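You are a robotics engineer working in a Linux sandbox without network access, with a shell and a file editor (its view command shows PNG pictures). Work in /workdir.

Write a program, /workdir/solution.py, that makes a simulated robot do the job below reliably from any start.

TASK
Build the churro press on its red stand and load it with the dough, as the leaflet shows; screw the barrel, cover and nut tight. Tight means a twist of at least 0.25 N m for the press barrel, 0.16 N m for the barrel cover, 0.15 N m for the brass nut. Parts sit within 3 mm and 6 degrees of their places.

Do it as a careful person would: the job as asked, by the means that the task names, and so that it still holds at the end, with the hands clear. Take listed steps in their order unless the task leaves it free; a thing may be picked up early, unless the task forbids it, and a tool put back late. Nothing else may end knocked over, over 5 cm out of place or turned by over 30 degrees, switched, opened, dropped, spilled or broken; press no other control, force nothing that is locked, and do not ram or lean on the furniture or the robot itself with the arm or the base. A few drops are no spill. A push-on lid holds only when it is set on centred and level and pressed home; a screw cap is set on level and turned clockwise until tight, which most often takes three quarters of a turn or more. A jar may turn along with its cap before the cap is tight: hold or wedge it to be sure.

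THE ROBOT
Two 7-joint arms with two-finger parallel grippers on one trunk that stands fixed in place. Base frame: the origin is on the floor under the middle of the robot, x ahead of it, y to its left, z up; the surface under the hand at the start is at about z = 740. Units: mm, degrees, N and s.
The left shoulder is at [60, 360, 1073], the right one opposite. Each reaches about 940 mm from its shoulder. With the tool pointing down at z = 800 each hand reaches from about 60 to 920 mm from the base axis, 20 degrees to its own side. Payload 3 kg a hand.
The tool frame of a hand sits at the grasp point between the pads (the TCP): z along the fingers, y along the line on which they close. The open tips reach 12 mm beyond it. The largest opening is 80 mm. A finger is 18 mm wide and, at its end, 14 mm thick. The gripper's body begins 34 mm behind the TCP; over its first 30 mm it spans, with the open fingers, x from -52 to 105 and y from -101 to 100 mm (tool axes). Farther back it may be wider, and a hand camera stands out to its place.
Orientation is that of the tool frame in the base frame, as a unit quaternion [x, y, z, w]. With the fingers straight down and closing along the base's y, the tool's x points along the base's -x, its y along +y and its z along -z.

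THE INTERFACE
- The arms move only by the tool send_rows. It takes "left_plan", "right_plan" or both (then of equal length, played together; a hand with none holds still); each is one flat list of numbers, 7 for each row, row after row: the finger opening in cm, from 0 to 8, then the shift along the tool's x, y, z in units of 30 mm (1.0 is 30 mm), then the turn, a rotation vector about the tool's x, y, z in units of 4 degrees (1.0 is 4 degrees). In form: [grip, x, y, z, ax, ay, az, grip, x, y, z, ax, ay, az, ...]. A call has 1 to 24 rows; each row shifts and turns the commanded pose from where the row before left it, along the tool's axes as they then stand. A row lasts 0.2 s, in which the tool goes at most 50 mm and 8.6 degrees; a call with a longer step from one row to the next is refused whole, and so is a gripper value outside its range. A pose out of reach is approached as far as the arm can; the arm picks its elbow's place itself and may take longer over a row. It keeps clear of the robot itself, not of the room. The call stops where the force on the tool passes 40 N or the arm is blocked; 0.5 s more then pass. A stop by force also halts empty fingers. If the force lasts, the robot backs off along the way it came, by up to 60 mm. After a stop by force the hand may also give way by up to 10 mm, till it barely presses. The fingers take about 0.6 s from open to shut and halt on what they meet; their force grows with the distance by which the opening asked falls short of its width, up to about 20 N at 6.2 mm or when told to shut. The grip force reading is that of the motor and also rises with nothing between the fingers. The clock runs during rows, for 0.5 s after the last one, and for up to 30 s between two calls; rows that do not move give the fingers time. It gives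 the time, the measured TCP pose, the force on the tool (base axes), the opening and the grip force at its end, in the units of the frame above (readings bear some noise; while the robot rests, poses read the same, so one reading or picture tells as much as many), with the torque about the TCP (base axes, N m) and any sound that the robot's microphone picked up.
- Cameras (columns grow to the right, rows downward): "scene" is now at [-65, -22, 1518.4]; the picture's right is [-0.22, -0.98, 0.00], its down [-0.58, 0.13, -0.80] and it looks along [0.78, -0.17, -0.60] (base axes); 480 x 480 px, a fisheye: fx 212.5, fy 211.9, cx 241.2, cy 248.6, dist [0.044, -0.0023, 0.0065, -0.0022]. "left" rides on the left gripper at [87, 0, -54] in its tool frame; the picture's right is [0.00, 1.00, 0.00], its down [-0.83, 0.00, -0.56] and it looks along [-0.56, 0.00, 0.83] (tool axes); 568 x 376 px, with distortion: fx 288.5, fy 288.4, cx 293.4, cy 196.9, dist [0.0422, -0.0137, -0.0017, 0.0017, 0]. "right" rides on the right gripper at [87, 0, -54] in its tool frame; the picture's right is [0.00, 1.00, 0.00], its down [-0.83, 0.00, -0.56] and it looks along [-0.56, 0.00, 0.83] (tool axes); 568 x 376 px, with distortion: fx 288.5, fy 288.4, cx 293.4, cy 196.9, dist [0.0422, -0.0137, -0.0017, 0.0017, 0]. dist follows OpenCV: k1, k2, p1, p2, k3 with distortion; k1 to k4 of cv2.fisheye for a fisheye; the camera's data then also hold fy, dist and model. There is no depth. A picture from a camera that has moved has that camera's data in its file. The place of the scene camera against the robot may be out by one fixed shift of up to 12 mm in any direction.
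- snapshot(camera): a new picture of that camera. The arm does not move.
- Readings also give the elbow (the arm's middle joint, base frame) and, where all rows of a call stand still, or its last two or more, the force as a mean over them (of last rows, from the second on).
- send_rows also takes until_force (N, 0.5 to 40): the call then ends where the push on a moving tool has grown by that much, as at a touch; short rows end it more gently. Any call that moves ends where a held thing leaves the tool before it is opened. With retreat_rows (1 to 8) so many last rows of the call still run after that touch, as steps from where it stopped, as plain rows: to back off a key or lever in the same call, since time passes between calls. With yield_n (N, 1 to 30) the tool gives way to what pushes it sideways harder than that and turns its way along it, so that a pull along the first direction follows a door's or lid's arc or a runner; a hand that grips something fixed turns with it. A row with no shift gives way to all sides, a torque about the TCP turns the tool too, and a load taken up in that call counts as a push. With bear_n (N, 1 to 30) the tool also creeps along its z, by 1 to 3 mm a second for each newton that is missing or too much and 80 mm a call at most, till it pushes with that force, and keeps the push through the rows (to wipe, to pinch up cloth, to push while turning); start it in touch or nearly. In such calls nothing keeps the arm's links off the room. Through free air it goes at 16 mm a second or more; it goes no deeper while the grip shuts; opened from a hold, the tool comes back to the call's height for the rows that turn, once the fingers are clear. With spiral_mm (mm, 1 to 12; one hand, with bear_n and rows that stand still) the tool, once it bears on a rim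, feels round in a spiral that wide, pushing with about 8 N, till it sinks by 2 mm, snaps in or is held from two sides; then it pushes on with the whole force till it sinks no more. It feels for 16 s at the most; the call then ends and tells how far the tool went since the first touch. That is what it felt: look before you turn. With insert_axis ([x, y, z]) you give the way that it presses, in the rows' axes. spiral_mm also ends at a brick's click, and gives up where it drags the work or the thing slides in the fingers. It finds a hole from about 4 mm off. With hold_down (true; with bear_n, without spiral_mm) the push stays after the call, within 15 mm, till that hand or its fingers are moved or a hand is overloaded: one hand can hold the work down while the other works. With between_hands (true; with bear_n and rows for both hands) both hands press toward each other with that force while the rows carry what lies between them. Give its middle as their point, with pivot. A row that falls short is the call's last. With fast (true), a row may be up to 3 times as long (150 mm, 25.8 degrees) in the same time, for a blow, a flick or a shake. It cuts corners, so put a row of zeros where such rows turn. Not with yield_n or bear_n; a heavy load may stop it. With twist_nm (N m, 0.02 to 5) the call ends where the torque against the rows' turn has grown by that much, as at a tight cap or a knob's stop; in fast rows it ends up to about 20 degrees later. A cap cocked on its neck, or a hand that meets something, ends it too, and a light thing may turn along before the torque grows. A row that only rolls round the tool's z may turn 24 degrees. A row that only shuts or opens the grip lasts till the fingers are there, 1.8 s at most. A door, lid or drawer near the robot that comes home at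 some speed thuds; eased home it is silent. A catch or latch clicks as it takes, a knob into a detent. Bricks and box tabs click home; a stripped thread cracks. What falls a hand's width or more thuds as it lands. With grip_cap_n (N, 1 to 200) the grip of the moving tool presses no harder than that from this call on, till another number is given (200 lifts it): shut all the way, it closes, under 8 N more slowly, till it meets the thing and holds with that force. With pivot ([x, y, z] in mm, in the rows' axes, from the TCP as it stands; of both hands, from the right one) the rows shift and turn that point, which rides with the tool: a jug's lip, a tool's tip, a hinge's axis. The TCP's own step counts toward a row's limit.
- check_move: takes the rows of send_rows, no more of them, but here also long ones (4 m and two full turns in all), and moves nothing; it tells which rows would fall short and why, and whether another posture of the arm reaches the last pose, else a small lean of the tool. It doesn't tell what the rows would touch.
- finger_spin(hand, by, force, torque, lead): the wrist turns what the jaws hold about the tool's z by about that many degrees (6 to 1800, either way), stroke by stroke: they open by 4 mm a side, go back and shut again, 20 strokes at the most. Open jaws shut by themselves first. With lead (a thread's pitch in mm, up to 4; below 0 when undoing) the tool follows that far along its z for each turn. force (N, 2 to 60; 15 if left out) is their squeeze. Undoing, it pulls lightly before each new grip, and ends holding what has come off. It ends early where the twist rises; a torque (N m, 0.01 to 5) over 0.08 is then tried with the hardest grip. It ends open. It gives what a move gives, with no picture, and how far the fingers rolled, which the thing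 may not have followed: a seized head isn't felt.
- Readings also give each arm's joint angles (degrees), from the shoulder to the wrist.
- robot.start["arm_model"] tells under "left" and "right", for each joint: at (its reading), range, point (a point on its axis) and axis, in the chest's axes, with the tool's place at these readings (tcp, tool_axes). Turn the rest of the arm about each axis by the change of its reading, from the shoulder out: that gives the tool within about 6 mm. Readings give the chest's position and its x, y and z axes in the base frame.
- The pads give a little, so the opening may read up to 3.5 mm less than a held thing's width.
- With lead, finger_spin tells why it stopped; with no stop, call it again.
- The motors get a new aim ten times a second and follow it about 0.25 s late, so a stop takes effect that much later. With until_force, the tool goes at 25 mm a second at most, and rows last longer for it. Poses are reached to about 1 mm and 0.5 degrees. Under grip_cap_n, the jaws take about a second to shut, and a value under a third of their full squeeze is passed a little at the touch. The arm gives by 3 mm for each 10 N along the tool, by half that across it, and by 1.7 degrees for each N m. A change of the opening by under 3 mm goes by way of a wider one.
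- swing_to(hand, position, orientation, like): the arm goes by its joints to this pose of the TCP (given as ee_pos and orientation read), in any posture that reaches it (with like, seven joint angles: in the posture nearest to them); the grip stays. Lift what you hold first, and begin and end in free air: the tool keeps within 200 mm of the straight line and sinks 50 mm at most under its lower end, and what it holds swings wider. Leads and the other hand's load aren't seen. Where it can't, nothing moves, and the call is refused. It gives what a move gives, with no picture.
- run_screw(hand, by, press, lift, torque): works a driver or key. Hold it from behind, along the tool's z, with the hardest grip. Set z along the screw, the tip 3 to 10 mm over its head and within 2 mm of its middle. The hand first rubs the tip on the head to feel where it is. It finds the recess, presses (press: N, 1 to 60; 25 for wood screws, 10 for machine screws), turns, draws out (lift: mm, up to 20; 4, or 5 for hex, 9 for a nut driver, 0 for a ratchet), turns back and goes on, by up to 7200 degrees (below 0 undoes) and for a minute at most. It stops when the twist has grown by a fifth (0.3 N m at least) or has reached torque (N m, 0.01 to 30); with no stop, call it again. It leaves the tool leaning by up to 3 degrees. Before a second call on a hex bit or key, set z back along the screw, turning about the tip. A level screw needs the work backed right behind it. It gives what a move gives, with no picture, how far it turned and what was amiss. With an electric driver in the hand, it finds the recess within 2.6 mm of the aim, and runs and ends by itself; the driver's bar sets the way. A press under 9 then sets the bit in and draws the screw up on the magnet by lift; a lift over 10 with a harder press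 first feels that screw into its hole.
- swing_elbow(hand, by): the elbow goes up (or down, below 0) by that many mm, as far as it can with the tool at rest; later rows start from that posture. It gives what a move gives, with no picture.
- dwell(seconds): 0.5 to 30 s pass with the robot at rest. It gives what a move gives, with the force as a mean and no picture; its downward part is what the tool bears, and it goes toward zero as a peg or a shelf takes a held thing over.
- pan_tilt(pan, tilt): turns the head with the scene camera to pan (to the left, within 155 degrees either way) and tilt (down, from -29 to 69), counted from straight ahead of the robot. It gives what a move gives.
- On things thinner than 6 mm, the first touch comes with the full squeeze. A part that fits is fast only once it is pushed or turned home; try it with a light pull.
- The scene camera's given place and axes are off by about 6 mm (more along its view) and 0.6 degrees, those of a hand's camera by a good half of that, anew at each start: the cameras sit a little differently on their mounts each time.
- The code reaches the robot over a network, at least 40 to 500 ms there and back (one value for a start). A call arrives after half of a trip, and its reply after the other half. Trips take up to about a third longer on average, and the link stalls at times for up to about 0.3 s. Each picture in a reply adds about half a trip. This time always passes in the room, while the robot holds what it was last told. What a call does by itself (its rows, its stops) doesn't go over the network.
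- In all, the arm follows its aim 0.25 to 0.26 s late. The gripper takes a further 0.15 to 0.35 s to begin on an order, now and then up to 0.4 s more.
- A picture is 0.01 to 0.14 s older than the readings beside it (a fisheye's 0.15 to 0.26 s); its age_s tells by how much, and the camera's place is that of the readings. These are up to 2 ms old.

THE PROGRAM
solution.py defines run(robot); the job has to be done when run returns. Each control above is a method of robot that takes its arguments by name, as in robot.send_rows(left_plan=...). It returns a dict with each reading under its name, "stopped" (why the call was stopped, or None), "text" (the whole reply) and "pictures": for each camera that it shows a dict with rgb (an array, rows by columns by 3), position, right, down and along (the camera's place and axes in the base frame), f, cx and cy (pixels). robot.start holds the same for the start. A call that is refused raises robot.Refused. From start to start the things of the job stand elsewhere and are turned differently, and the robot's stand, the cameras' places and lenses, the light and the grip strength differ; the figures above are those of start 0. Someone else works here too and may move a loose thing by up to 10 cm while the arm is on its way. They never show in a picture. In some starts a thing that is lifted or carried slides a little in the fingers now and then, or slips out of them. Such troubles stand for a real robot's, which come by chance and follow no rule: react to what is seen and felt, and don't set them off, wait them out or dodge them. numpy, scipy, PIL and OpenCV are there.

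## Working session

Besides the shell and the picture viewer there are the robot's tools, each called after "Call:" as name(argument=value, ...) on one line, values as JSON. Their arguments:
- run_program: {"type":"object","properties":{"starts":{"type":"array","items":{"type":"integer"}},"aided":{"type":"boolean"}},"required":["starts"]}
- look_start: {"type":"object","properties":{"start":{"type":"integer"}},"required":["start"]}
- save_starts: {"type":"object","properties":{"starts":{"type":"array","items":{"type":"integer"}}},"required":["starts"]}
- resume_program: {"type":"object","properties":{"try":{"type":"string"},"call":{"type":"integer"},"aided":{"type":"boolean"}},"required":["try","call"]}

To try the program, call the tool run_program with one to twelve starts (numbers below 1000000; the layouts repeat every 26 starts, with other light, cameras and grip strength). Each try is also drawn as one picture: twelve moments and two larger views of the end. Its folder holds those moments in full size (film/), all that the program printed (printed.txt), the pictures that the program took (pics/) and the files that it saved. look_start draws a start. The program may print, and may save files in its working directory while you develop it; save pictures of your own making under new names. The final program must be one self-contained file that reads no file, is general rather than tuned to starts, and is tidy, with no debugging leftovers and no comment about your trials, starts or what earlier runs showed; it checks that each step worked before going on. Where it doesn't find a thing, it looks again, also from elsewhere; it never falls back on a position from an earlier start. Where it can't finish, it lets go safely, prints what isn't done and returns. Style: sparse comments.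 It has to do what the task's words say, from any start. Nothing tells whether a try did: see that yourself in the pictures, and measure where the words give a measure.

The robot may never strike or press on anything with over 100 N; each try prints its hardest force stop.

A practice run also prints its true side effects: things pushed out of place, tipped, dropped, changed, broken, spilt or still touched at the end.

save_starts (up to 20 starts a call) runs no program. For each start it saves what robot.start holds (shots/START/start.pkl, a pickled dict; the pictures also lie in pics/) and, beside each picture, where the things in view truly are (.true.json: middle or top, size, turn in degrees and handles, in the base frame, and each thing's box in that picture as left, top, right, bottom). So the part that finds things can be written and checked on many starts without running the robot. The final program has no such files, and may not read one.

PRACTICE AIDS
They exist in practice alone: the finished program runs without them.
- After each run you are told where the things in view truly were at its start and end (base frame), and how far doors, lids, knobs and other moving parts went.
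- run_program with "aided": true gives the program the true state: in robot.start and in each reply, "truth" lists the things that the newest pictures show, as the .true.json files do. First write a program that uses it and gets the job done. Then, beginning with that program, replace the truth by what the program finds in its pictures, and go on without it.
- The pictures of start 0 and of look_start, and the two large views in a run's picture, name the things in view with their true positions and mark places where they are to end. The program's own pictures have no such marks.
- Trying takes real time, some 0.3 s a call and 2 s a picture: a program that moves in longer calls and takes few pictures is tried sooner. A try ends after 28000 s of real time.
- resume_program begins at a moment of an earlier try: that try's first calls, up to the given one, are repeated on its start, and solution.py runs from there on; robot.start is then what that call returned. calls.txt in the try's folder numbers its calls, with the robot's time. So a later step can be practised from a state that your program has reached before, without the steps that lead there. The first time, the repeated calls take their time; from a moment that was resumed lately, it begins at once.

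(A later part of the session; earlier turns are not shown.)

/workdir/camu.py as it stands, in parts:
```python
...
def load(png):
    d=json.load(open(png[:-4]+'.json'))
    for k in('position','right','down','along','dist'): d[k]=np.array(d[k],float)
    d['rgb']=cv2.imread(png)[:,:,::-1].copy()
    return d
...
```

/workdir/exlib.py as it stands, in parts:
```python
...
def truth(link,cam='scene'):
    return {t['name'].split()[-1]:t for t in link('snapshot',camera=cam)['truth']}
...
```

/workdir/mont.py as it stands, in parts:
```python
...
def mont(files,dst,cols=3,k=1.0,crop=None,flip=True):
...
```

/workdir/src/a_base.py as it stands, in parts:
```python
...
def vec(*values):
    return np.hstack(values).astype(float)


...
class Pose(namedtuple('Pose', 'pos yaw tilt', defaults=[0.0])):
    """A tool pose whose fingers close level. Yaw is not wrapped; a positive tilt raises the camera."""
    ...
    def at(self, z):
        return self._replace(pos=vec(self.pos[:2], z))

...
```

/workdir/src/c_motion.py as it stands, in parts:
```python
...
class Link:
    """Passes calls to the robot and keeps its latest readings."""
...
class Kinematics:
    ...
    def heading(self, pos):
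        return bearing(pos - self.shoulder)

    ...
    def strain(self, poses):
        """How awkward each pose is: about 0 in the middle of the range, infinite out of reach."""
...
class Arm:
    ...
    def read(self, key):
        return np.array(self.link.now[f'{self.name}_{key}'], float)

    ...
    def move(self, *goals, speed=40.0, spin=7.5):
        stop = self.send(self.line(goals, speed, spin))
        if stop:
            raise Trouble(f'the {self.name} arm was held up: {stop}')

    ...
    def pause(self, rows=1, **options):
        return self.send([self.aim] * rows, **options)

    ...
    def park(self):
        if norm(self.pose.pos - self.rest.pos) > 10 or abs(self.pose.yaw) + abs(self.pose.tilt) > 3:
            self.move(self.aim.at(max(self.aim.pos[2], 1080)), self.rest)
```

View /workdir/v/m2.png

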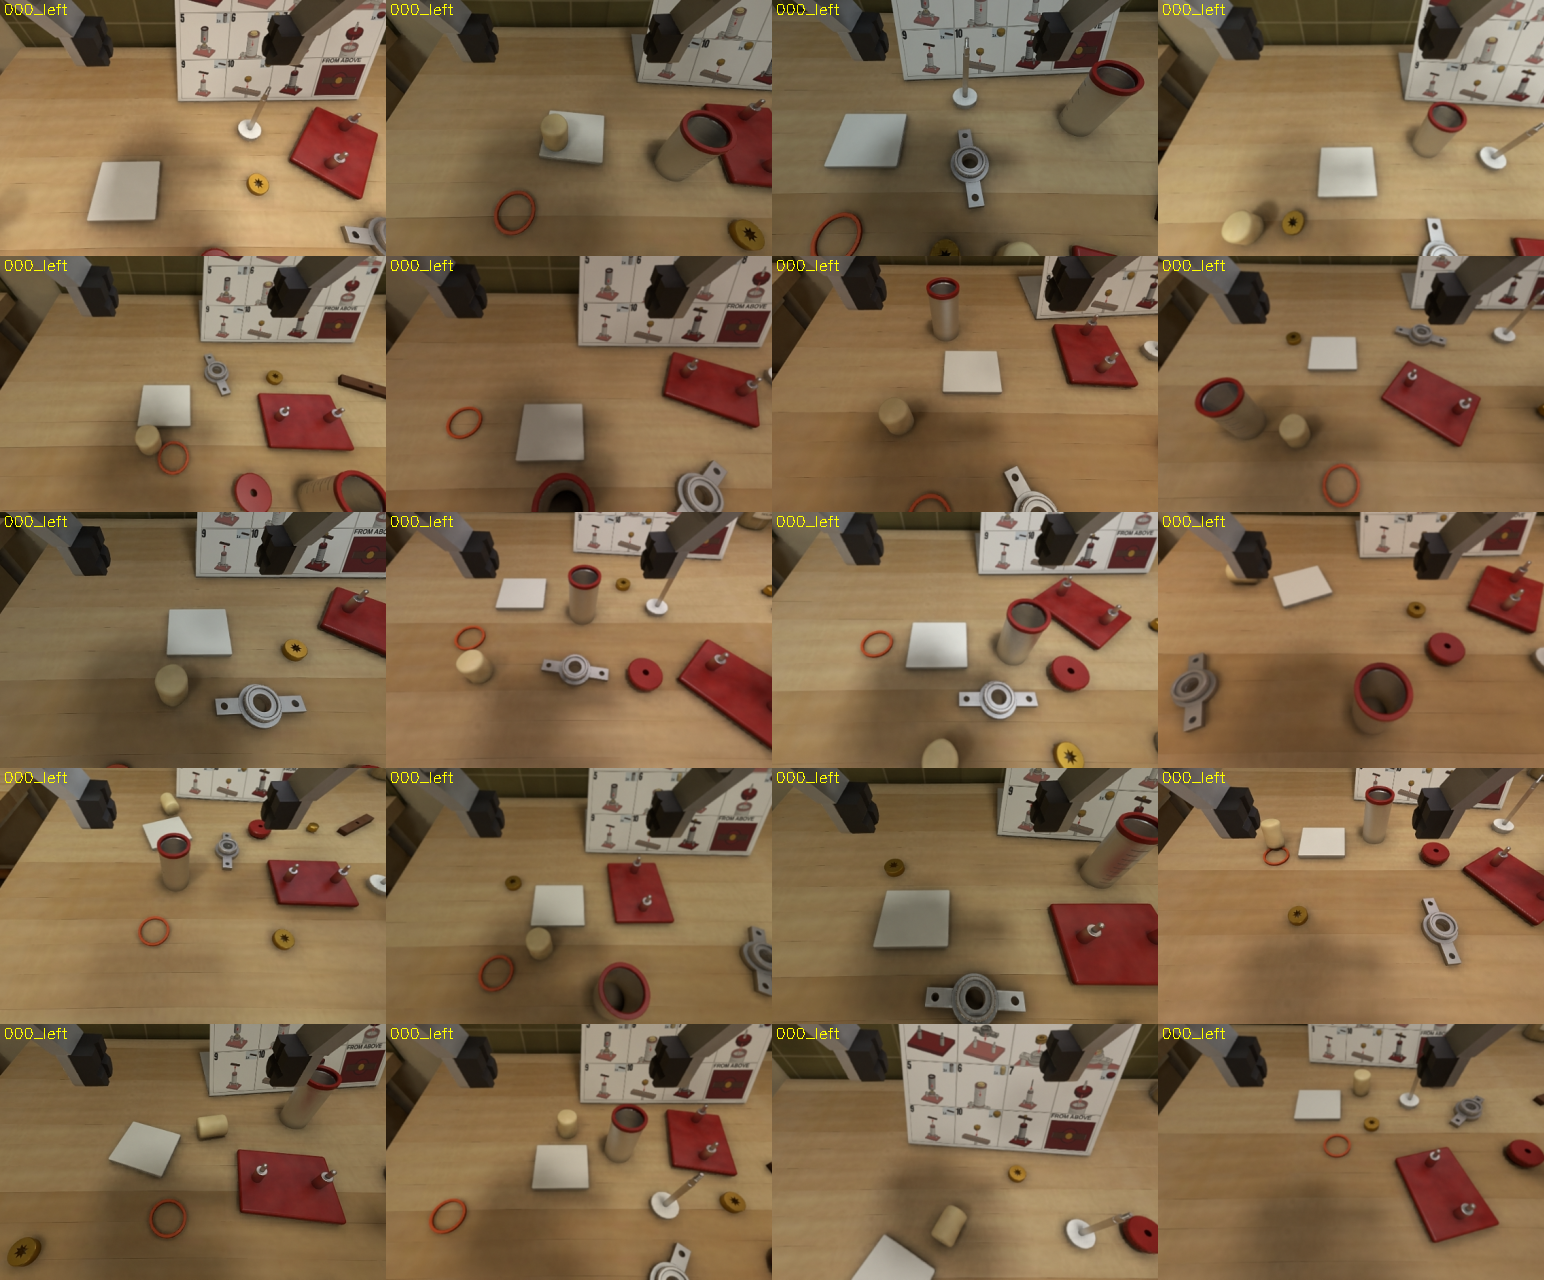

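```bash
cd /workdir && python3 - <<'E'
import json,glob
for s in range(26):
    T=json.load(open(f'shots/{s}/pics/000_scene.true.json'))
    T=T if isinstance(T,list) else T.get('things',T)
    print(s,[(t['name'].split()[-1],[int(v) for v in t['centre']],int(t['yaw']),[int(v) for v in t['size']]) for t in T if t['name'].split()[-1] in('leaflet','jar','pot') or 'cocoa' in t['name']])
E
cat shots/0/pics/000_left.json | tr -d ' \n'; echo
cat > ex12.py <<'E'
import json
LOG=[]
def shot(a,tag):
    r=a.link('snapshot',camera=a.name); f=a.frame; p=r['pictures'][a.name]
    LOG.append(dict(tag=tag,arm=a.name,pos=f.pos.tolist(),rot=f.rot.tolist(),w=float(a.read('opening')),truth=r['truth'],joints=a.read('joint angles').tolist(),campos=list(map(float,p['position'])),keys=list(p)))
    json.dump(LOG,open('log.json','w'))
def run(robot):
    link=Link(robot); L=Arm(link,'left'); R=Arm(link,'right'); L.park(); R.park(); link('pan_tilt',pan=0,tilt=45); T=truth(link)
    json.dump(T,open('truth.json','w'))
    for a in (L,R):
        s=a.side
        for p in [Pose(vec(430,s*440,1120),0,15),Pose(vec(430,s*130,1120),0,15),Pose(vec(660,s*90,1080),s*25,0),Pose(vec(680,s*470,1080),-s*35,0)]:
            a.move(p); a.pause(2); shot(a,'survey')
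        S=vec(T['stand']['centre'][:2],900); az=a.kin.heading(S)
        P=[Pose(S,az+s*70),Pose(S,az-s*20),Pose(S,az-s*110)]
        if np.isfinite(a.kin.strain([P[0].at(1000)]+P)).all():
            a.move(P[0].at(1000))
            for p in P: a.move(p); a.pause(2); shot(a,'stand')
            a.move(P[2].at(1000))
        a.park()
E
cat src/a_base.py src/c_motion.py exlib.py ex12.py > solution.py
```

```text
0 [('leaflet', [960, -74, 873], -90, [420, 193, 265])]
1 []
2 [('leaflet', [960, -67, 873], -87, [420, 193, 265])]
3 []
4 []
5 []
6 []
7 []
8 []
9 []
10 []
11 []
12 []
13 []
14 []
15 []
16 []
17 []
18 [('leaflet', [916, 136, 873], -95, [420, 193, 265])]
19 []
20 []
21 [('leaflet', [912, 155, 873], -93, [420, 193, 265]), ('jar', [990, -350, 805], -98, [90, 90, 130])]
22 [('leaflet', [935, -64, 873], -90, [420, 193, 265])]
23 [('leaflet', [948, -3, 873], -91, [420, 193, 265])]
24 [('leaflet', [957, -11, 873], -93, [420, 193, 265])]
25 []
{"position":[558.9,112.2,1100.5],"right":[-0.0008,1.0,-0.0018],"down":[0.8268,0.0017,0.5625],"along":[0.5625,-0.0011,-0.8268],"f":288.5,"cx":293.4,"cy":196.9,"fy":288.4,"dist":[0.0422,-0.0137,-0.0017,0.0017,0],"model":"radial","age_s":0.025}
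```

Call:
run_program(starts=[26,27,28,29,30,31,32,33,34,35,36,37], aided=true)

```text
start 26: the program ran to its end; ended at 53 s after 41 calls; force stops 0; side effects: none; picture: runs/019_start26/film.png
truly, at the start (base frame, mm): press stand middle [740.0, -176.0, 772.0], turned 143.0 degrees; nozzle collar middle [586.0, -191.0, 753.0], turned 84.0 degrees; star nozzle middle [666.0, -11.0, 747.0], turned -59.0 degrees; sealing ring middle [334.0, 160.0, 743.0], turned 57.0 degrees; dough roll middle [477.0, 207.0, 769.0], turned 79.0 degrees; press plunger middle [780.0, -17.0, 808.0], turned 139.0 degrees; wooden handle middle [665.0, -430.0, 747.0], turned -21.0 degrees; press barrel middle [581.0, 455.0, 797.0], turned -177.0 degrees; barrel cover middle [542.0, 74.0, 752.0], turned -20.0 degrees; brass nut middle [498.0, -150.0, 750.0], turned -156.0 degrees; dough board middle [660.0, 220.0, 746.0], turned -90.0 degrees; churro press leaflet middle [960.0, -74.0, 873.0], turned -90.0 degrees
truly, at the end (base frame, mm): press stand middle [740.0, -176.0, 772.0], turned 143.0 degrees; nozzle collar middle [586.0, -191.0, 753.0], turned 84.0 degrees; star nozzle middle [666.0, -11.0, 747.0], turned -59.0 degrees; sealing ring middle [334.0, 160.0, 743.0], turned 57.0 degrees; dough roll middle [477.0, 207.0, 769.0], turned 79.0 degrees; press plunger middle [780.0, -17.0, 808.0], turned 139.0 degrees; wooden handle middle [665.0, -430.0, 747.0], turned -21.0 degrees; press barrel middle [581.0, 455.0, 797.0], turned -177.0 degrees; barrel cover middle [542.0, 74.0, 752.0], turned -20.0 degrees; brass nut middle [498.0, -150.0, 750.0], turned -156.0 degrees

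start 27: the program ran to its end; ended at 73 s after 52 calls; force stops 0; side effects: none; picture: runs/019_start27/film.png
truly, at the start (base frame, mm): press stand middle [695.0, -27.0, 772.0], turned 174.0 degrees; nozzle collar middle [492.0, 180.0, 753.0], turned -107.0 degrees; star nozzle middle [552.0, 52.0, 747.0], turned -163.0 degrees; sealing ring middle [580.0, 375.0, 743.0], turned 47.0 degrees; dough roll middle [692.0, 319.0, 781.0], turned 40.0 degrees; press plunger middle [730.0, -382.0, 808.0], turned -10.0 degrees; wooden handle middle [721.0, -134.0, 747.0], turned 176.0 degrees; press barrel middle [654.0, 121.0, 797.0], turned -72.0 degrees; barrel cover middle [567.0, -224.0, 752.0], turned 127.0 degrees; dough board middle [709.0, 287.0, 746.0], turned -97.0 degrees
truly, at the end (base frame, mm): press stand middle [695.0, -27.0, 772.0], turned 174.0 degrees; nozzle collar middle [492.0, 180.0, 753.0], turned -107.0 degrees; star nozzle middle [552.0, 52.0, 747.0], turned -163.0 degrees; dough roll middle [692.0, 319.0, 781.0], turned 40.0 degrees; press plunger middle [730.0, -382.0, 808.0], turned -10.0 degrees; wooden handle middle [721.0, -134.0, 747.0], turned 176.0 degrees; press barrel middle [654.0, 121.0, 797.0], turned -72.0 degrees; barrel cover middle [567.0, -224.0, 752.0], turned 127.0 degrees; brass nut middle [362.0, -198.0, 750.0], turned 170.0 degrees

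start 28: the program ran to its end; ended at 78 s after 53 calls; force stops 0; side effects: none; picture: runs/019_start28/film.png
truly, at the start (base frame, mm): press stand middle [487.0, -185.0, 772.0], turned 78.0 degrees; nozzle collar middle [664.0, 4.0, 753.0], turned 7.0 degrees; star nozzle middle [547.0, 36.0, 747.0], turned 123.0 degrees; sealing ring middle [568.0, 174.0, 743.0], turned 164.0 degrees; dough roll middle [540.0, -44.0, 769.0], turned 31.0 degrees; press plunger middle [800.0, 9.0, 808.0], turned 107.0 degrees; wooden handle middle [632.0, -288.0, 747.0], turned 141.0 degrees; press barrel middle [748.0, -189.0, 797.0], turned 154.0 degrees; barrel cover middle [688.0, -511.0, 752.0], turned -67.0 degrees; brass nut middle [511.0, -312.0, 750.0], turned 46.0 degrees; dough board middle [710.0, 170.0, 746.0], turned -90.0 degrees
truly, at the end (base frame, mm): press stand middle [487.0, -185.0, 772.0], turned 78.0 degrees; nozzle collar middle [664.0, 4.0, 753.0], turned 7.0 degrees; star nozzle middle [547.0, 36.0, 747.0], turned 123.0 degrees; dough roll middle [540.0, -44.0, 769.0], turned 31.0 degrees; press plunger middle [800.0, 9.0, 808.0], turned 107.0 degrees; wooden handle middle [632.0, -288.0, 747.0], turned 141.0 degrees; press barrel middle [748.0, -189.0, 797.0], turned 154.0 degrees; barrel cover middle [688.0, -511.0, 752.0], turned -67.0 degrees; brass nut middle [511.0, -312.0, 750.0], turned 46.0 degrees

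start 29: the program ran to its end; ended at 82 s after 53 calls; force stops 0; side effects: none; picture: runs/019_start29/film.png
truly, at the start (base frame, mm): press stand middle [532.0, -123.0, 772.0], turned -94.0 degrees; nozzle collar middle [562.0, 78.0, 753.0], turned 177.0 degrees; star nozzle middle [619.0, 313.0, 747.0], turned -3.0 degrees; sealing ring middle [428.0, 65.0, 743.0], turned -172.0 degrees; dough roll middle [611.0, 384.0, 769.0], turned 29.0 degrees; press plunger middle [734.0, -74.0, 808.0], turned -135.0 degrees; wooden handle middle [449.0, -364.0, 747.0], turned 31.0 degrees; press barrel middle [767.0, 50.0, 797.0], turned -8.0 degrees; barrel cover middle [733.0, -385.0, 752.0], turned 155.0 degrees; brass nut middle [657.0, -284.0, 750.0], turned -7.0 degrees; dough board middle [710.0, 220.0, 746.0], turned -90.0 degrees
truly, at the end (base frame, mm): press stand middle [532.0, -123.0, 772.0], turned -94.0 degrees; nozzle collar middle [562.0, 78.0, 753.0], turned 177.0 degrees; star nozzle middle [619.0, 313.0, 747.0], turned -3.0 degrees; sealing ring middle [428.0, 65.0, 743.0], turned -172.0 degrees; dough roll middle [611.0, 384.0, 769.0], turned 29.0 degrees; press plunger middle [734.0, -74.0, 808.0], turned -135.0 degrees; wooden handle middle [449.0, -364.0, 747.0], turned 31.0 degrees; press barrel middle [767.0, 50.0, 797.0], turned -8.0 degrees; barrel cover middle [733.0, -385.0, 752.0], turned 155.0 degrees; brass nut middle [657.0, -284.0, 750.0], turned -7.0 degrees

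start 30: the program ran to its end; ended at 69 s after 52 calls; force stops 0; side effects: none; picture: runs/019_start30/film.png
truly, at the start (base frame, mm): press stand middle [676.0, -67.0, 772.0], turned -91.0 degrees; nozzle collar middle [796.0, 100.0, 753.0], turned 17.0 degrees; star nozzle middle [783.0, -40.0, 747.0], turned -64.0 degrees; sealing ring middle [602.0, 199.0, 743.0], turned -19.0 degrees; dough roll middle [626.0, 244.0, 769.0], turned -46.0 degrees; press plunger middle [540.0, -140.0, 808.0], turned 124.0 degrees; wooden handle middle [756.0, -248.0, 747.0], turned -113.0 degrees; press barrel middle [533.0, -45.0, 797.0], turned 137.0 degrees; barrel cover middle [543.0, 63.0, 752.0], turned 157.0 degrees; brass nut middle [490.0, -339.0, 750.0], turned -48.0 degrees; dough board middle [710.0, 220.0, 746.0], turned -90.0 degrees
truly, at the end (base frame, mm): press stand middle [676.0, -67.0, 772.0], turned -91.0 degrees; nozzle collar middle [796.0, 100.0, 753.0], turned 17.0 degrees; star nozzle middle [783.0, -40.0, 747.0], turned -64.0 degrees; dough roll middle [626.0, 244.0, 769.0], turned -46.0 degrees; press plunger middle [540.0, -140.0, 808.0], turned 124.0 degrees; wooden handle middle [756.0, -248.0, 747.0], turned -113.0 degrees; press barrel middle [533.0, -45.0, 797.0], turned 137.0 degrees; barrel cover middle [543.0, 63.0, 752.0], turned 157.0 degrees; brass nut middle [490.0, -339.0, 750.0], turned -48.0 degrees

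start 31: the program crashed; ended at 67 s after 52 calls; force stops 0; side effects: none; picture: runs/019_start31/film.png
truly, at the start (base frame, mm): press stand middle [752.0, 11.0, 772.0], turned -114.0 degrees; nozzle collar middle [563.0, 102.0, 753.0], turned -50.0 degrees; star nozzle middle [405.0, 120.0, 747.0], turned 24.0 degrees; sealing ring middle [678.0, 478.0, 743.0], turned 143.0 degrees; dough roll middle [478.0, 444.0, 769.0], turned 53.0 degrees; press plunger middle [771.0, -138.0, 808.0], turned 116.0 degrees; wooden handle middle [714.0, -285.0, 747.0], turned -59.0 degrees; press barrel middle [546.0, 293.0, 797.0], turned 64.0 degrees; barrel cover middle [512.0, -142.0, 752.0], turned 33.0 degrees; brass nut middle [656.0, -380.0, 750.0], turned 11.0 degrees; dough board middle [660.0, 320.0, 746.0], turned -90.0 degrees
truly, at the end (base frame, mm): press stand middle [752.0, 11.0, 772.0], turned -114.0 degrees; nozzle collar middle [563.0, 102.0, 753.0], turned -50.0 degrees; star nozzle middle [405.0, 120.0, 747.0], turned 24.0 degrees; sealing ring middle [678.0, 478.0, 743.0], turned 143.0 degrees; dough roll middle [478.0, 444.0, 769.0], turned 53.0 degrees; press plunger middle [771.0, -138.0, 808.0], turned 116.0 degrees; wooden handle middle [714.0, -285.0, 747.0], turned -59.0 degrees; press barrel middle [546.0, 293.0, 797.0], turned 64.0 degrees; barrel cover middle [512.0, -142.0, 752.0], turned 33.0 degrees; churro press leaflet middle [957.0, 59.0, 873.0], turned -91.0 degrees; dough board middle [660.0, 320.0, 746.0], turned -90.0 degrees
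Traceback (most recent call last):
  File "solution.py", line 332, in run
    a.park()
    ~~~~~~^^
  File "solution.py", line 268, in park
    self.move(self.aim.at(max(self.aim.pos[2], 1080)), self.rest)
    ~~~~~~~~~^^^^^^^^^^^^^^^^^^^^^^^^^^^^^^^^^^^^^^^^^^^^^^^^^^^^
  File "solution.py", line 241, in move
    raise Trouble(f'the {self.name} arm was held up: {stop}')
<run_path>.Trouble: the right arm was held up: out of reach

start 32: the program ran to its end; ended at 58 s after 41 calls; force stops 0; side effects: none; picture: runs/019_start32/film.png
truly, at the start (base frame, mm): press stand middle [759.0, 72.0, 772.0], turned 177.0 degrees; nozzle collar middle [476.0, 243.0, 753.0], turned 24.0 degrees; star nozzle middle [481.0, 11.0, 747.0], turned -157.0 degrees; sealing ring middle [472.0, 381.0, 743.0], turned 54.0 degrees; dough roll middle [603.0, 441.0, 769.0], turned 65.0 degrees; press plunger middle [765.0, -63.0, 808.0], turned 69.0 degrees; wooden handle middle [580.0, -239.0, 747.0], turned -166.0 degrees; press barrel middle [826.0, 375.0, 797.0], turned 169.0 degrees; barrel cover middle [564.0, 0.0, 752.0], turned -114.0 degrees; brass nut middle [711.0, -290.0, 750.0], turned 42.0 degrees; dough board middle [710.0, 320.0, 746.0], turned -90.0 degrees; churro press leaflet middle [979.0, -45.0, 873.0], turned -86.0 degrees
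truly, at the end (base frame, mm): press stand middle [759.0, 72.0, 772.0], turned 177.0 degrees; nozzle collar middle [476.0, 243.0, 753.0], turned 24.0 degrees; star nozzle middle [481.0, 11.0, 747.0], turned -157.0 degrees; sealing ring middle [472.0, 381.0, 743.0], turned 54.0 degrees; dough roll middle [603.0, 441.0, 769.0], turned 65.0 degrees; press plunger middle [765.0, -63.0, 808.0], turned 69.0 degrees; wooden handle middle [580.0, -239.0, 747.0], turned -166.0 degrees; press barrel middle [826.0, 375.0, 797.0], turned 169.0 degrees; barrel cover middle [564.0, 0.0, 752.0], turned -114.0 degrees; brass nut middle [711.0, -290.0, 750.0], turned 42.0 degrees

start 33: the program ran to its end; ended at 69 s after 52 calls; force stops 0; side effects: none; picture: runs/019_start33/film.png
truly, at the start (base frame, mm): press stand middle [588.0, 21.0, 772.0], turned 53.0 degrees; nozzle collar middle [768.0, 2.0, 753.0], turned -112.0 degrees; star nozzle middle [756.0, 320.0, 747.0], turned 170.0 degrees; sealing ring middle [437.0, 198.0, 743.0], turned -9.0 degrees; dough roll middle [513.0, 276.0, 769.0], turned -71.0 degrees; press plunger middle [768.0, -203.0, 808.0], turned 179.0 degrees; wooden handle middle [474.0, -384.0, 747.0], turned 126.0 degrees; press barrel middle [537.0, 369.0, 797.0], turned -77.0 degrees; barrel cover middle [596.0, -309.0, 752.0], turned -109.0 degrees; brass nut middle [563.0, -192.0, 750.0], turned 41.0 degrees; dough board middle [710.0, 220.0, 746.0], turned -90.0 degrees
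truly, at the end (base frame, mm): press stand middle [588.0, 21.0, 772.0], turned 53.0 degrees; nozzle collar middle [768.0, 2.0, 753.0], turned -112.0 degrees; sealing ring middle [437.0, 198.0, 743.0], turned -9.0 degrees; dough roll middle [513.0, 276.0, 769.0], turned -71.0 degrees; press plunger middle [768.0, -203.0, 808.0], turned 179.0 degrees; wooden handle middle [474.0, -384.0, 747.0], turned 126.0 degrees; press barrel middle [537.0, 369.0, 797.0], turned -77.0 degrees; barrel cover middle [596.0, -309.0, 752.0], turned -109.0 degrees; brass nut middle [563.0, -192.0, 750.0], turned 41.0 degrees

start 34: the program ran to its end; ended at 76 s after 52 calls; force stops 0; side effects: none; picture: runs/019_start34/film.png
truly, at the start (base frame, mm): press stand middle [722.0, 1.0, 772.0], turned 55.0 degrees; nozzle collar middle [580.0, 239.0, 753.0], turned -88.0 degrees; star nozzle middle [670.0, 161.0, 747.0], turned 86.0 degrees; sealing ring middle [483.0, 427.0, 743.0], turned 26.0 degrees; dough roll middle [601.0, 361.0, 769.0], turned -107.0 degrees; press plunger middle [869.0, -191.0, 808.0], turned 12.0 degrees; wooden handle middle [574.0, -286.0, 747.0], turned -87.0 degrees; press barrel middle [499.0, -6.0, 797.0], turned -118.0 degrees; barrel cover middle [481.0, 133.0, 752.0], turned 42.0 degrees; brass nut middle [694.0, -185.0, 750.0], turned 83.0 degrees; dough board middle [710.0, 320.0, 746.0], turned -90.0 degrees
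truly, at the end (base frame, mm): press stand middle [722.0, 1.0, 772.0], turned 55.0 degrees; nozzle collar middle [580.0, 239.0, 753.0], turned -88.0 degrees; star nozzle middle [670.0, 161.0, 747.0], turned 86.0 degrees; sealing ring middle [483.0, 427.0, 743.0], turned 26.0 degrees; dough roll middle [601.0, 361.0, 769.0], turned -107.0 degrees; press plunger middle [869.0, -191.0, 808.0], turned 12.0 degrees; wooden handle middle [574.0, -286.0, 747.0], turned -87.0 degrees; press barrel middle [499.0, -6.0, 797.0], turned -118.0 degrees; barrel cover middle [481.0, 133.0, 752.0], turned 42.0 degrees; brass nut middle [694.0, -185.0, 750.0], turned 83.0 degrees

start 35: the program ran to its end; ended at 94 s after 53 calls; force stops 0; side effects: none; picture: runs/019_start35/film.png
truly, at the start (base frame, mm): press stand middle [526.0, -90.0, 772.0], turned -135.0 degrees; nozzle collar middle [558.0, 194.0, 753.0], turned 80.0 degrees; star nozzle middle [792.0, 69.0, 747.0], turned 40.0 degrees; sealing ring middle [633.0, 411.0, 743.0], turned 2.0 degrees; dough roll middle [554.0, 367.0, 769.0], turned 153.0 degrees; press plunger middle [713.0, 4.0, 808.0], turned 149.0 degrees; wooden handle middle [709.0, -322.0, 747.0], turned -84.0 degrees; press barrel middle [697.0, 176.0, 797.0], turned 146.0 degrees; barrel cover middle [546.0, 68.0, 752.0], turned -161.0 degrees; brass nut middle [764.0, -279.0, 750.0], turned -35.0 degrees; dough board middle [760.0, 320.0, 746.0], turned -90.0 degrees
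truly, at the end (base frame, mm): press stand middle [526.0, -90.0, 772.0], turned -135.0 degrees; nozzle collar middle [558.0, 194.0, 753.0], turned 80.0 degrees; star nozzle middle [792.0, 69.0, 747.0], turned 40.0 degrees; dough roll middle [554.0, 367.0, 769.0], turned 153.0 degrees; press plunger middle [713.0, 4.0, 808.0], turned 149.0 degrees; wooden handle middle [709.0, -322.0, 747.0], turned -84.0 degrees; press barrel middle [697.0, 176.0, 797.0], turned 146.0 degrees; barrel cover middle [546.0, 68.0, 752.0], turned -161.0 degrees; brass nut middle [764.0, -279.0, 750.0], turned -35.0 degrees

start 36: the program crashed; ended at 42 s after 28 calls; force stops 0; side effects: none; picture: runs/019_start36/film.png
truly, at the start (base frame, mm): press stand middle [746.0, -28.0, 772.0], turned 38.0 degrees; nozzle collar middle [555.0, 168.0, 753.0], turned -90.0 degrees; star nozzle middle [478.0, 80.0, 747.0], turned 52.0 degrees; sealing ring middle [664.0, 389.0, 743.0], turned 3.0 degrees; dough roll middle [473.0, 253.0, 769.0], turned -94.0 degrees; press plunger middle [489.0, -76.0, 808.0], turned 69.0 degrees; wooden handle middle [611.0, -343.0, 747.0], turned -77.0 degrees; press barrel middle [646.0, 130.0, 797.0], turned 100.0 degrees; barrel cover middle [598.0, 44.0, 752.0], turned 92.0 degrees; brass nut middle [704.0, -171.0, 750.0], turned 102.0 degrees; dough board middle [660.0, 270.0, 746.0], turned -90.0 degrees
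truly, at the end (base frame, mm): press stand middle [746.0, -28.0, 772.0], turned 38.0 degrees; nozzle collar middle [555.0, 168.0, 753.0], turned -90.0 degrees; star nozzle middle [478.0, 80.0, 747.0], turned 52.0 degrees; dough roll middle [473.0, 253.0, 769.0], turned -94.0 degrees; press plunger middle [489.0, -76.0, 808.0], turned 69.0 degrees; wooden handle middle [611.0, -343.0, 747.0], turned -77.0 degrees; press barrel middle [646.0, 130.0, 797.0], turned 100.0 degrees; barrel cover middle [598.0, 44.0, 752.0], turned 92.0 degrees; brass nut middle [704.0, -171.0, 750.0], turned 102.0 degrees; churro press leaflet middle [964.0, -30.0, 873.0], turned -90.0 degrees; dough board middle [660.0, 270.0, 746.0], turned -90.0 degrees
Traceback (most recent call last):
  File "solution.py", line 332, in run
    a.park()
    ~~~~~~^^
  File "solution.py", line 268, in park
    self.move(self.aim.at(max(self.aim.pos[2], 1080)), self.rest)
    ~~~~~~~~~^^^^^^^^^^^^^^^^^^^^^^^^^^^^^^^^^^^^^^^^^^^^^^^^^^^^
  File "solution.py", line 241, in move
    raise Trouble(f'the {self.name} arm was held up: {stop}')
<run_path>.Trouble: the left arm was held up: out of reach

start 37: the program ran to its end; ended at 56 s after 41 calls; force stops 0; side effects: none; picture: runs/019_start37/film.png
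truly, at the start (base frame, mm): press stand middle [764.0, -207.0, 772.0], turned 146.0 degrees; nozzle collar middle [559.0, 376.0, 753.0], turned -159.0 degrees; star nozzle middle [724.0, -5.0, 747.0], turned -120.0 degrees; sealing ring middle [393.0, 156.0, 743.0], turned 112.0 degrees; dough roll middle [819.0, 372.0, 761.0], turned 0.0 degrees; press plunger middle [609.0, -208.0, 808.0], turned -13.0 degrees; wooden handle middle [476.0, -364.0, 747.0], turned -173.0 degrees; press barrel middle [521.0, 103.0, 797.0], turned -100.0 degrees; barrel cover middle [627.0, -34.0, 752.0], turned 48.0 degrees; brass nut middle [580.0, -501.0, 750.0], turned -4.0 degrees; dough board middle [796.0, 240.0, 746.0], turned -66.0 degrees
truly, at the end (base frame, mm): press stand middle [764.0, -207.0, 772.0], turned 146.0 degrees; nozzle collar middle [559.0, 376.0, 753.0], turned -159.0 degrees; star nozzle middle [724.0, -5.0, 747.0], turned -120.0 degrees; sealing ring middle [393.0, 156.0, 743.0], turned 112.0 degrees; dough roll middle [819.0, 372.0, 761.0], turned 0.0 degrees; press plunger middle [609.0, -208.0, 808.0], turned -13.0 degrees; wooden handle middle [476.0, -364.0, 747.0], turned -173.0 degrees; press barrel middle [521.0, 103.0, 797.0], turned -100.0 degrees; barrel cover middle [627.0, -34.0, 752.0], turned 48.0 degrees; brass nut middle [580.0, -501.0, 750.0], turned -4.0 degrees
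```

```bash
cd /workdir; ls runs | tail -13; ls runs/*_start26
```

```text
018_start24
019_start26
019_start27
019_start28
019_start29
019_start30
019_start31
019_start32
019_start33
019_start34
019_start35
019_start36
019_start37
calls.txt
film
film.png
log.json
pics
printed.txt
solution.py
truth.json
```

```bash
cd /workdir && sed -i 's/^        a.park()/        a.move(a.rest)/' ex12.py && cat src/a_base.py src/c_motion.py exlib.py ex12.py > solution.py
```

```text
(no output)
```

Call:
run_program(starts=[38,41,42,44,45,46,47,48,49,51], aided=true)

```text
start 38: the program ran to its end; ended at 78 s after 52 calls; force stops 0; side effects: none; picture: runs/020_start38/film.png
truly, at the start (base frame, mm): press stand middle [610.0, 23.0, 772.0], turned -92.0 degrees; nozzle collar middle [711.0, 193.0, 753.0], turned -6.0 degrees; star nozzle middle [478.0, 116.0, 747.0], turned -120.0 degrees; sealing ring middle [496.0, 358.0, 743.0], turned 83.0 degrees; dough roll middle [886.0, 346.0, 761.0], turned -68.0 degrees; press plunger middle [604.0, -129.0, 808.0], turned -56.0 degrees; wooden handle middle [809.0, -174.0, 747.0], turned -59.0 degrees; press barrel middle [617.0, 319.0, 797.0], turned -161.0 degrees; barrel cover middle [783.0, 98.0, 752.0], turned -152.0 degrees; brass nut middle [793.0, -49.0, 750.0], turned -176.0 degrees; dough board middle [777.0, 349.0, 746.0], turned -68.0 degrees
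truly, at the end (base frame, mm): press stand middle [610.0, 23.0, 772.0], turned -92.0 degrees; nozzle collar middle [711.0, 193.0, 753.0], turned -6.0 degrees; star nozzle middle [478.0, 116.0, 747.0], turned -120.0 degrees; sealing ring middle [496.0, 358.0, 743.0], turned 83.0 degrees; dough roll middle [886.0, 346.0, 761.0], turned -68.0 degrees; press plunger middle [604.0, -129.0, 808.0], turned -56.0 degrees; wooden handle middle [809.0, -174.0, 747.0], turned -59.0 degrees; press barrel middle [617.0, 319.0, 797.0], turned -161.0 degrees; barrel cover middle [783.0, 98.0, 752.0], turned -152.0 degrees; brass nut middle [793.0, -49.0, 750.0], turned -176.0 degrees

start 41: the program ran to its end; ended at 88 s after 52 calls; force stops 0; side effects: none; picture: runs/020_start41/film.png
truly, at the start (base frame, mm): press stand middle [586.0, -35.0, 772.0], turned -148.0 degrees; nozzle collar middle [481.0, 145.0, 753.0], turned 6.0 degrees; star nozzle middle [506.0, 404.0, 747.0], turned 64.0 degrees; sealing ring middle [666.0, 477.0, 743.0], turned -83.0 degrees; dough roll middle [707.0, 484.0, 773.0], turned -168.0 degrees; press plunger middle [767.0, -94.0, 808.0], turned 175.0 degrees; wooden handle middle [601.0, -253.0, 747.0], turned -72.0 degrees; press barrel middle [738.0, 242.0, 797.0], turned 168.0 degrees; barrel cover middle [662.0, 110.0, 752.0], turned 82.0 degrees; brass nut middle [701.0, -255.0, 750.0], turned 37.0 degrees; dough board middle [710.0, 370.0, 746.0], turned -90.0 degrees
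truly, at the end (base frame, mm): press stand middle [586.0, -35.0, 772.0], turned -148.0 degrees; nozzle collar middle [481.0, 145.0, 753.0], turned 6.0 degrees; star nozzle middle [506.0, 404.0, 747.0], turned 64.0 degrees; dough roll middle [707.0, 484.0, 773.0], turned -168.0 degrees; press plunger middle [767.0, -94.0, 808.0], turned 175.0 degrees; wooden handle middle [601.0, -253.0, 747.0], turned -72.0 degrees; press barrel middle [738.0, 242.0, 797.0], turned 168.0 degrees; barrel cover middle [662.0, 110.0, 752.0], turned 82.0 degrees; brass nut middle [701.0, -255.0, 750.0], turned 37.0 degrees; dough board middle [710.0, 370.0, 746.0], turned -90.0 degrees

start 42: the program ran to its end; ended at 71 s after 52 calls; force stops 0; side effects: none; picture: runs/020_start42/film.png
truly, at the start (base frame, mm): press stand middle [586.0, 45.0, 772.0], turned -96.0 degrees; nozzle collar middle [406.0, 27.0, 753.0], turned 69.0 degrees; star nozzle middle [482.0, 447.0, 747.0], turned 21.0 degrees; sealing ring middle [528.0, 246.0, 743.0], turned -47.0 degrees; dough roll middle [704.0, 166.0, 761.0], turned -169.0 degrees; press plunger middle [470.0, -342.0, 808.0], turned -94.0 degrees; wooden handle middle [582.0, -327.0, 747.0], turned -86.0 degrees; press barrel middle [742.0, -19.0, 797.0], turned 136.0 degrees; barrel cover middle [596.0, -168.0, 752.0], turned -29.0 degrees; dough board middle [662.0, 296.0, 746.0], turned -109.0 degrees; churro press leaflet middle [927.0, -39.0, 873.0], turned -85.0 degrees; cinnamon sugar jar middle [990.0, -400.0, 805.0], turned -98.0 degrees
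truly, at the end (base frame, mm): press stand middle [586.0, 45.0, 772.0], turned -96.0 degrees; nozzle collar middle [406.0, 27.0, 753.0], turned 69.0 degrees; star nozzle middle [482.0, 447.0, 747.0], turned 21.0 degrees; sealing ring middle [528.0, 246.0, 743.0], turned -47.0 degrees; dough roll middle [704.0, 166.0, 761.0], turned -169.0 degrees; press plunger middle [470.0, -342.0, 808.0], turned -94.0 degrees; wooden handle middle [582.0, -327.0, 747.0], turned -86.0 degrees; press barrel middle [742.0, -19.0, 797.0], turned 136.0 degrees; barrel cover middle [596.0, -168.0, 752.0], turned -29.0 degrees; brass nut middle [498.0, -179.0, 750.0], turned 47.0 degrees; dough board middle [662.0, 296.0, 746.0], turned -109.0 degrees

start 44: the program ran to its end; ended at 82 s after 52 calls; force stops 0; side effects: none; picture: runs/020_start44/film.png
truly, at the start (base frame, mm): press stand middle [453.0, -3.0, 772.0], turned 107.0 degrees; nozzle collar middle [439.0, 185.0, 753.0], turned 116.0 degrees; star nozzle middle [756.0, 109.0, 747.0], turned 122.0 degrees; dough roll middle [650.0, 251.0, 761.0], turned -120.0 degrees; press plunger middle [639.0, 18.0, 808.0], turned 51.0 degrees; wooden handle middle [434.0, -248.0, 747.0], turned -174.0 degrees; press barrel middle [408.0, 312.0, 797.0], turned -91.0 degrees; barrel cover middle [638.0, -89.0, 752.0], turned 35.0 degrees; dough board middle [569.0, 344.0, 746.0], turned -120.0 degrees; churro press leaflet middle [916.0, 136.0, 873.0], turned -95.0 degrees; cinnamon sugar jar middle [990.0, -350.0, 805.0], turned -98.0 degrees
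truly, at the end (base frame, mm): press stand middle [453.0, -3.0, 772.0], turned 107.0 degrees; nozzle collar middle [439.0, 185.0, 753.0], turned 116.0 degrees; dough roll middle [650.0, 251.0, 761.0], turned -120.0 degrees; press plunger middle [639.0, 18.0, 808.0], turned 51.0 degrees; wooden handle middle [434.0, -248.0, 747.0], turned -174.0 degrees; press barrel middle [408.0, 312.0, 797.0], turned -91.0 degrees; barrel cover middle [638.0, -89.0, 752.0], turned 35.0 degrees; brass nut middle [454.0, -150.0, 750.0], turned 26.0 degrees; dough board middle [569.0, 344.0, 746.0], turned -120.0 degrees

start 45: the program ran to its end; ended at 93 s after 52 calls; force stops 0; side effects: none; picture: runs/020_start45/film.png
truly, at the start (base frame, mm): press stand middle [487.0, 126.0, 772.0], turned -166.0 degrees; nozzle collar middle [687.0, 6.0, 753.0], turned 134.0 degrees; star nozzle middle [645.0, 242.0, 747.0], turned 19.0 degrees; sealing ring middle [588.0, 322.0, 743.0], turned -73.0 degrees; dough roll middle [764.0, 261.0, 769.0], turned -40.0 degrees; press plunger middle [721.0, 142.0, 808.0], turned -158.0 degrees; wooden handle middle [741.0, -234.0, 747.0], turned -69.0 degrees; press barrel middle [803.0, 54.0, 797.0], turned -81.0 degrees; barrel cover middle [560.0, -58.0, 752.0], turned -125.0 degrees; brass nut middle [510.0, -281.0, 750.0], turned 37.0 degrees; dough board middle [710.0, 370.0, 746.0], turned -90.0 degrees
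truly, at the end (base frame, mm): press stand middle [487.0, 126.0, 772.0], turned -166.0 degrees; nozzle collar middle [687.0, 6.0, 753.0], turned 134.0 degrees; dough roll middle [764.0, 261.0, 769.0], turned -40.0 degrees; press plunger middle [721.0, 142.0, 808.0], turned -158.0 degrees; wooden handle middle [741.0, -234.0, 747.0], turned -69.0 degrees; press barrel middle [803.0, 54.0, 797.0], turned -81.0 degrees; barrel cover middle [560.0, -58.0, 752.0], turned -125.0 degrees; brass nut middle [510.0, -281.0, 750.0], turned 37.0 degrees; dough board middle [710.0, 370.0, 746.0], turned -90.0 degrees

start 46: the program ran to its end; ended at 75 s after 52 calls; force stops 0; side effects: none; picture: runs/020_start46/film.png
truly, at the start (base frame, mm): press stand middle [547.0, -41.0, 772.0], turned -141.0 degrees; nozzle collar middle [619.0, 237.0, 753.0], turned -93.0 degrees; star nozzle middle [754.0, -17.0, 747.0], turned -83.0 degrees; dough roll middle [764.0, 348.0, 781.0], turned -29.0 degrees; press plunger middle [723.0, -95.0, 808.0], turned 1.0 degrees; wooden handle middle [834.0, -52.0, 747.0], turned -92.0 degrees; press barrel middle [720.0, 144.0, 797.0], turned -15.0 degrees; barrel cover middle [648.0, -252.0, 752.0], turned 147.0 degrees; brass nut middle [504.0, -284.0, 750.0], turned 52.0 degrees; dough board middle [775.0, 306.0, 746.0], turned -104.0 degrees
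truly, at the end (base frame, mm): press stand middle [547.0, -41.0, 772.0], turned -141.0 degrees; nozzle collar middle [619.0, 237.0, 753.0], turned -93.0 degrees; star nozzle middle [754.0, -17.0, 747.0], turned -83.0 degrees; sealing ring middle [477.0, 417.0, 743.0], turned 40.0 degrees; dough roll middle [764.0, 348.0, 781.0], turned -29.0 degrees; press plunger middle [723.0, -95.0, 808.0], turned 1.0 degrees; wooden handle middle [834.0, -52.0, 747.0], turned -92.0 degrees; press barrel middle [720.0, 144.0, 797.0], turned -15.0 degrees; barrel cover middle [648.0, -252.0, 752.0], turned 147.0 degrees; brass nut middle [504.0, -284.0, 750.0], turned 52.0 degrees

start 47: the program ran to its end; ended at 71 s after 52 calls; force stops 0; side effects: none; picture: runs/020_start47/film.png
truly, at the start (base frame, mm): press stand middle [719.0, 33.0, 772.0], turned 84.0 degrees; nozzle collar middle [556.0, 141.0, 753.0], turned -135.0 degrees; star nozzle middle [516.0, 310.0, 747.0], turned -32.0 degrees; sealing ring middle [512.0, 510.0, 743.0], turned 7.0 degrees; dough roll middle [614.0, 477.0, 769.0], turned -60.0 degrees; press plunger middle [476.0, -357.0, 808.0], turned 105.0 degrees; wooden handle middle [713.0, -150.0, 747.0], turned -68.0 degrees; press barrel middle [679.0, 171.0, 797.0], turned -165.0 degrees; barrel cover middle [403.0, 37.0, 752.0], turned 11.0 degrees; brass nut middle [513.0, -18.0, 750.0], turned -86.0 degrees; dough board middle [660.0, 370.0, 746.0], turned -90.0 degrees
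truly, at the end (base frame, mm): press stand middle [719.0, 33.0, 772.0], turned 84.0 degrees; nozzle collar middle [556.0, 141.0, 753.0], turned -135.0 degrees; star nozzle middle [516.0, 310.0, 747.0], turned -32.0 degrees; sealing ring middle [512.0, 510.0, 743.0], turned 7.0 degrees; dough roll middle [614.0, 477.0, 769.0], turned -60.0 degrees; press plunger middle [476.0, -357.0, 808.0], turned 105.0 degrees; wooden handle middle [713.0, -150.0, 747.0], turned -68.0 degrees; press barrel middle [679.0, 171.0, 797.0], turned -165.0 degrees; barrel cover middle [403.0, 37.0, 752.0], turned 11.0 degrees; brass nut middle [513.0, -18.0, 750.0], turned -86.0 degrees; dough board middle [660.0, 370.0, 746.0], turned -90.0 degrees

start 48: the program ran to its end; ended at 70 s after 52 calls; force stops 0; side effects: none; picture: runs/020_start48/film.png
truly, at the start (base frame, mm): press stand middle [485.0, -113.0, 772.0], turned -85.0 degrees; nozzle collar middle [505.0, 93.0, 753.0], turned -85.0 degrees; star nozzle middle [444.0, 295.0, 747.0], turned -38.0 degrees; sealing ring middle [633.0, 365.0, 743.0], turned 51.0 degrees; dough roll middle [756.0, 172.0, 762.0], turned -61.0 degrees; press plunger middle [706.0, -21.0, 808.0], turned -146.0 degrees; wooden handle middle [581.0, -379.0, 747.0], turned -106.0 degrees; press barrel middle [446.0, 210.0, 797.0], turned -82.0 degrees; barrel cover middle [604.0, -217.0, 752.0], turned 75.0 degrees; brass nut middle [670.0, -111.0, 750.0], turned 39.0 degrees; dough board middle [652.0, 142.0, 746.0], turned -58.0 degrees
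truly, at the end (base frame, mm): press stand middle [485.0, -113.0, 772.0], turned -85.0 degrees; nozzle collar middle [505.0, 93.0, 753.0], turned -85.0 degrees; star nozzle middle [444.0, 295.0, 747.0], turned -38.0 degrees; dough roll middle [756.0, 172.0, 762.0], turned -61.0 degrees; press plunger middle [706.0, -21.0, 808.0], turned -146.0 degrees; wooden handle middle [581.0, -379.0, 747.0], turned -106.0 degrees; press barrel middle [446.0, 210.0, 797.0], turned -82.0 degrees; barrel cover middle [604.0, -217.0, 752.0], turned 75.0 degrees; brass nut middle [670.0, -111.0, 750.0], turned 39.0 degrees

start 49: the program ran to its end; ended at 52 s after 41 calls; force stops 0; side effects: none; picture: runs/020_start49/film.png
truly, at the start (base frame, mm): press stand middle [744.0, 149.0, 772.0], turned -5.0 degrees; nozzle collar middle [517.0, 23.0, 753.0], turned 51.0 degrees; star nozzle middle [412.0, 227.0, 747.0], turned 1.0 degrees; sealing ring middle [750.0, 444.0, 743.0], turned 120.0 degrees; dough roll middle [591.0, 419.0, 769.0], turned 179.0 degrees; press plunger middle [427.0, -124.0, 808.0], turned -174.0 degrees; wooden handle middle [767.0, -151.0, 747.0], turned -116.0 degrees; press barrel middle [510.0, 215.0, 797.0], turned -69.0 degrees; barrel cover middle [646.0, -201.0, 752.0], turned 105.0 degrees; brass nut middle [609.0, -325.0, 750.0], turned 148.0 degrees; dough board middle [660.0, 320.0, 746.0], turned -90.0 degrees
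truly, at the end (base frame, mm): press stand middle [744.0, 149.0, 772.0], turned -5.0 degrees; nozzle collar middle [517.0, 23.0, 753.0], turned 51.0 degrees; star nozzle middle [412.0, 227.0, 747.0], turned 1.0 degrees; dough roll middle [591.0, 419.0, 769.0], turned 179.0 degrees; press plunger middle [427.0, -124.0, 808.0], turned -174.0 degrees; wooden handle middle [767.0, -151.0, 747.0], turned -116.0 degrees; press barrel middle [510.0, 215.0, 797.0], turned -69.0 degrees; barrel cover middle [646.0, -201.0, 752.0], turned 105.0 degrees; brass nut middle [609.0, -325.0, 750.0], turned 148.0 degrees; dough board middle [660.0, 320.0, 746.0], turned -90.0 degrees

start 51: the program ran to its end; ended at 72 s after 52 calls; force stops 0; side effects: none; picture: runs/020_start51/film.png
truly, at the start (base frame, mm): press stand middle [661.0, -92.0, 772.0], turned -91.0 degrees; nozzle collar middle [452.0, 204.0, 753.0], turned -18.0 degrees; star nozzle middle [573.0, 83.0, 747.0], turned -95.0 degrees; sealing ring middle [514.0, -61.0, 743.0], turned 163.0 degrees; dough roll middle [715.0, 230.0, 769.0], turned 27.0 degrees; press plunger middle [452.0, -367.0, 808.0], turned 97.0 degrees; wooden handle middle [512.0, -152.0, 747.0], turned 23.0 degrees; press barrel middle [673.0, -240.0, 797.0], turned -139.0 degrees; barrel cover middle [558.0, -268.0, 752.0], turned 7.0 degrees; dough board middle [710.0, 120.0, 746.0], turned -90.0 degrees
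truly, at the end (base frame, mm): press stand middle [661.0, -92.0, 772.0], turned -91.0 degrees; nozzle collar middle [452.0, 204.0, 753.0], turned -18.0 degrees; star nozzle middle [573.0, 83.0, 747.0], turned -95.0 degrees; sealing ring middle [514.0, -61.0, 743.0], turned 163.0 degrees; dough roll middle [715.0, 230.0, 769.0], turned 27.0 degrees; press plunger middle [452.0, -367.0, 808.0], turned 97.0 degrees; wooden handle middle [512.0, -152.0, 747.0], turned 23.0 degrees; press barrel middle [673.0, -240.0, 797.0], turned -139.0 degrees; barrel cover middle [558.0, -268.0, 752.0], turned 7.0 degrees; brass nut middle [596.0, -632.0, 750.0], turned 58.0 degrees
```

```bash
cd /workdir && python3 - <<'E'
import json,glob,mont
L=json.load(open('runs/019_start27/log.json')); print(L[0]['keys'])
fs=sorted(f for f in glob.glob('runs/019_start27/pics/*.png') if 'scene' not in f and '/000' not in f)
print(len(L),len(fs))
mont.mont(fs[:12],'v/m1.png',3,0.9)
seen={}
for d in sorted(glob.glob('runs/019_*')+glob.glob('runs/020_*')):
    L=json.load(open(d+'/log.json')); T={}
    for l in L:
        for t in l['truth']: T[t['name']]=t
    print(d[-2:],[(n[:12],[int(v) for v in t['centre']],int(t['yaw']),[int(v) for v in t['size']]) for n,t in T.items() if n.split()[-1] not in 'stand collar nozzle ring roll plunger handle barrel cover nut board'.split()])
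E
```

```text
['position', 'right', 'down', 'along', 'f', 'cx', 'cy', 'fy', 'dist', 'model', 'age_s', 'rgb']
14 14
26 [('churro press', [960, -74, 873], -90, [420, 193, 265]), ('cinnamon sug', [990, -500, 805], -98, [90, 90, 130]), ('cocoa jar', [990, -620, 795], -101, [80, 80, 110])]
27 [('churro press', [925, -75, 873], -95, [420, 193, 265]), ('cinnamon sug', [990, -450, 805], -98, [90, 90, 130]), ('cocoa jar', [990, -570, 795], -101, [80, 80, 110])]
28 [('churro press', [960, -67, 873], -87, [420, 193, 265])]
29 [('churro press', [972, -145, 873], -95, [420, 193, 265])]
30 [('churro press', [1000, -77, 873], -91, [420, 193, 265])]
31 [('churro press', [957, 59, 873], -91, [420, 193, 265]), ('cinnamon sug', [990, -400, 805], -98, [90, 90, 130]), ('cocoa jar', [990, -520, 795], -101, [80, 80, 110])]
32 [('churro press', [979, -45, 873], -86, [420, 193, 265])]
33 [('churro press', [973, -208, 873], -91, [420, 193, 265])]
34 [('churro press', [952, 107, 873], -92, [420, 193, 265])]
35 [('churro press', [1011, -24, 873], -96, [420, 193, 265])]
36 [('churro press', [964, -30, 873], -90, [420, 193, 265])]
37 [('churro press', [1007, -103, 873], -88, [420, 193, 265]), ('cinnamon sug', [1040, -500, 805], -98, [90, 90, 130])]
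38 [('churro press', [1027, 110, 873], -95, [420, 193, 265])]
41 [('churro press', [968, 68, 873], -97, [420, 193, 265])]
42 [('churro press', [927, -39, 873], -85, [420, 193, 265]), ('cinnamon sug', [990, -400, 805], -98, [90, 90, 130]), ('cocoa jar', [990, -520, 795], -101, [80, 80, 110])]
44 [('churro press', [916, 136, 873], -95, [420, 193, 265]), ('cocoa jar', [990, -470, 795], -101, [80, 80, 110]), ('cinnamon sug', [990, -350, 805], -98, [90, 90, 130])]
45 [('churro press', [970, 193, 873], -96, [420, 193, 265])]
46 [('churro press', [982, 24, 873], -85, [420, 193, 265])]
47 [('churro press', [912, 156, 873], -93, [420, 193, 265]), ('cocoa jar', [990, -470, 795], -101, [80, 80, 110]), ('cinnamon sug', [990, -350, 805], -98, [90, 90, 130])]
48 [('churro press', [935, -64, 873], -90, [420, 193, 265]), ('cinnamon sug', [990, -450, 805], -98, [90, 90, 130]), ('cocoa jar', [990, -570, 795], -101, [80, 80, 110])]
49 [('churro press', [948, -2, 873], -91, [420, 193, 265]), ('cinnamon sug', [990, -400, 805], -98, [90, 90, 130]), ('cocoa jar', [990, -520, 795], -101, [80, 80, 110])]
51 [('churro press', [995, -75, 873], -88, [420, 193, 265])]
```

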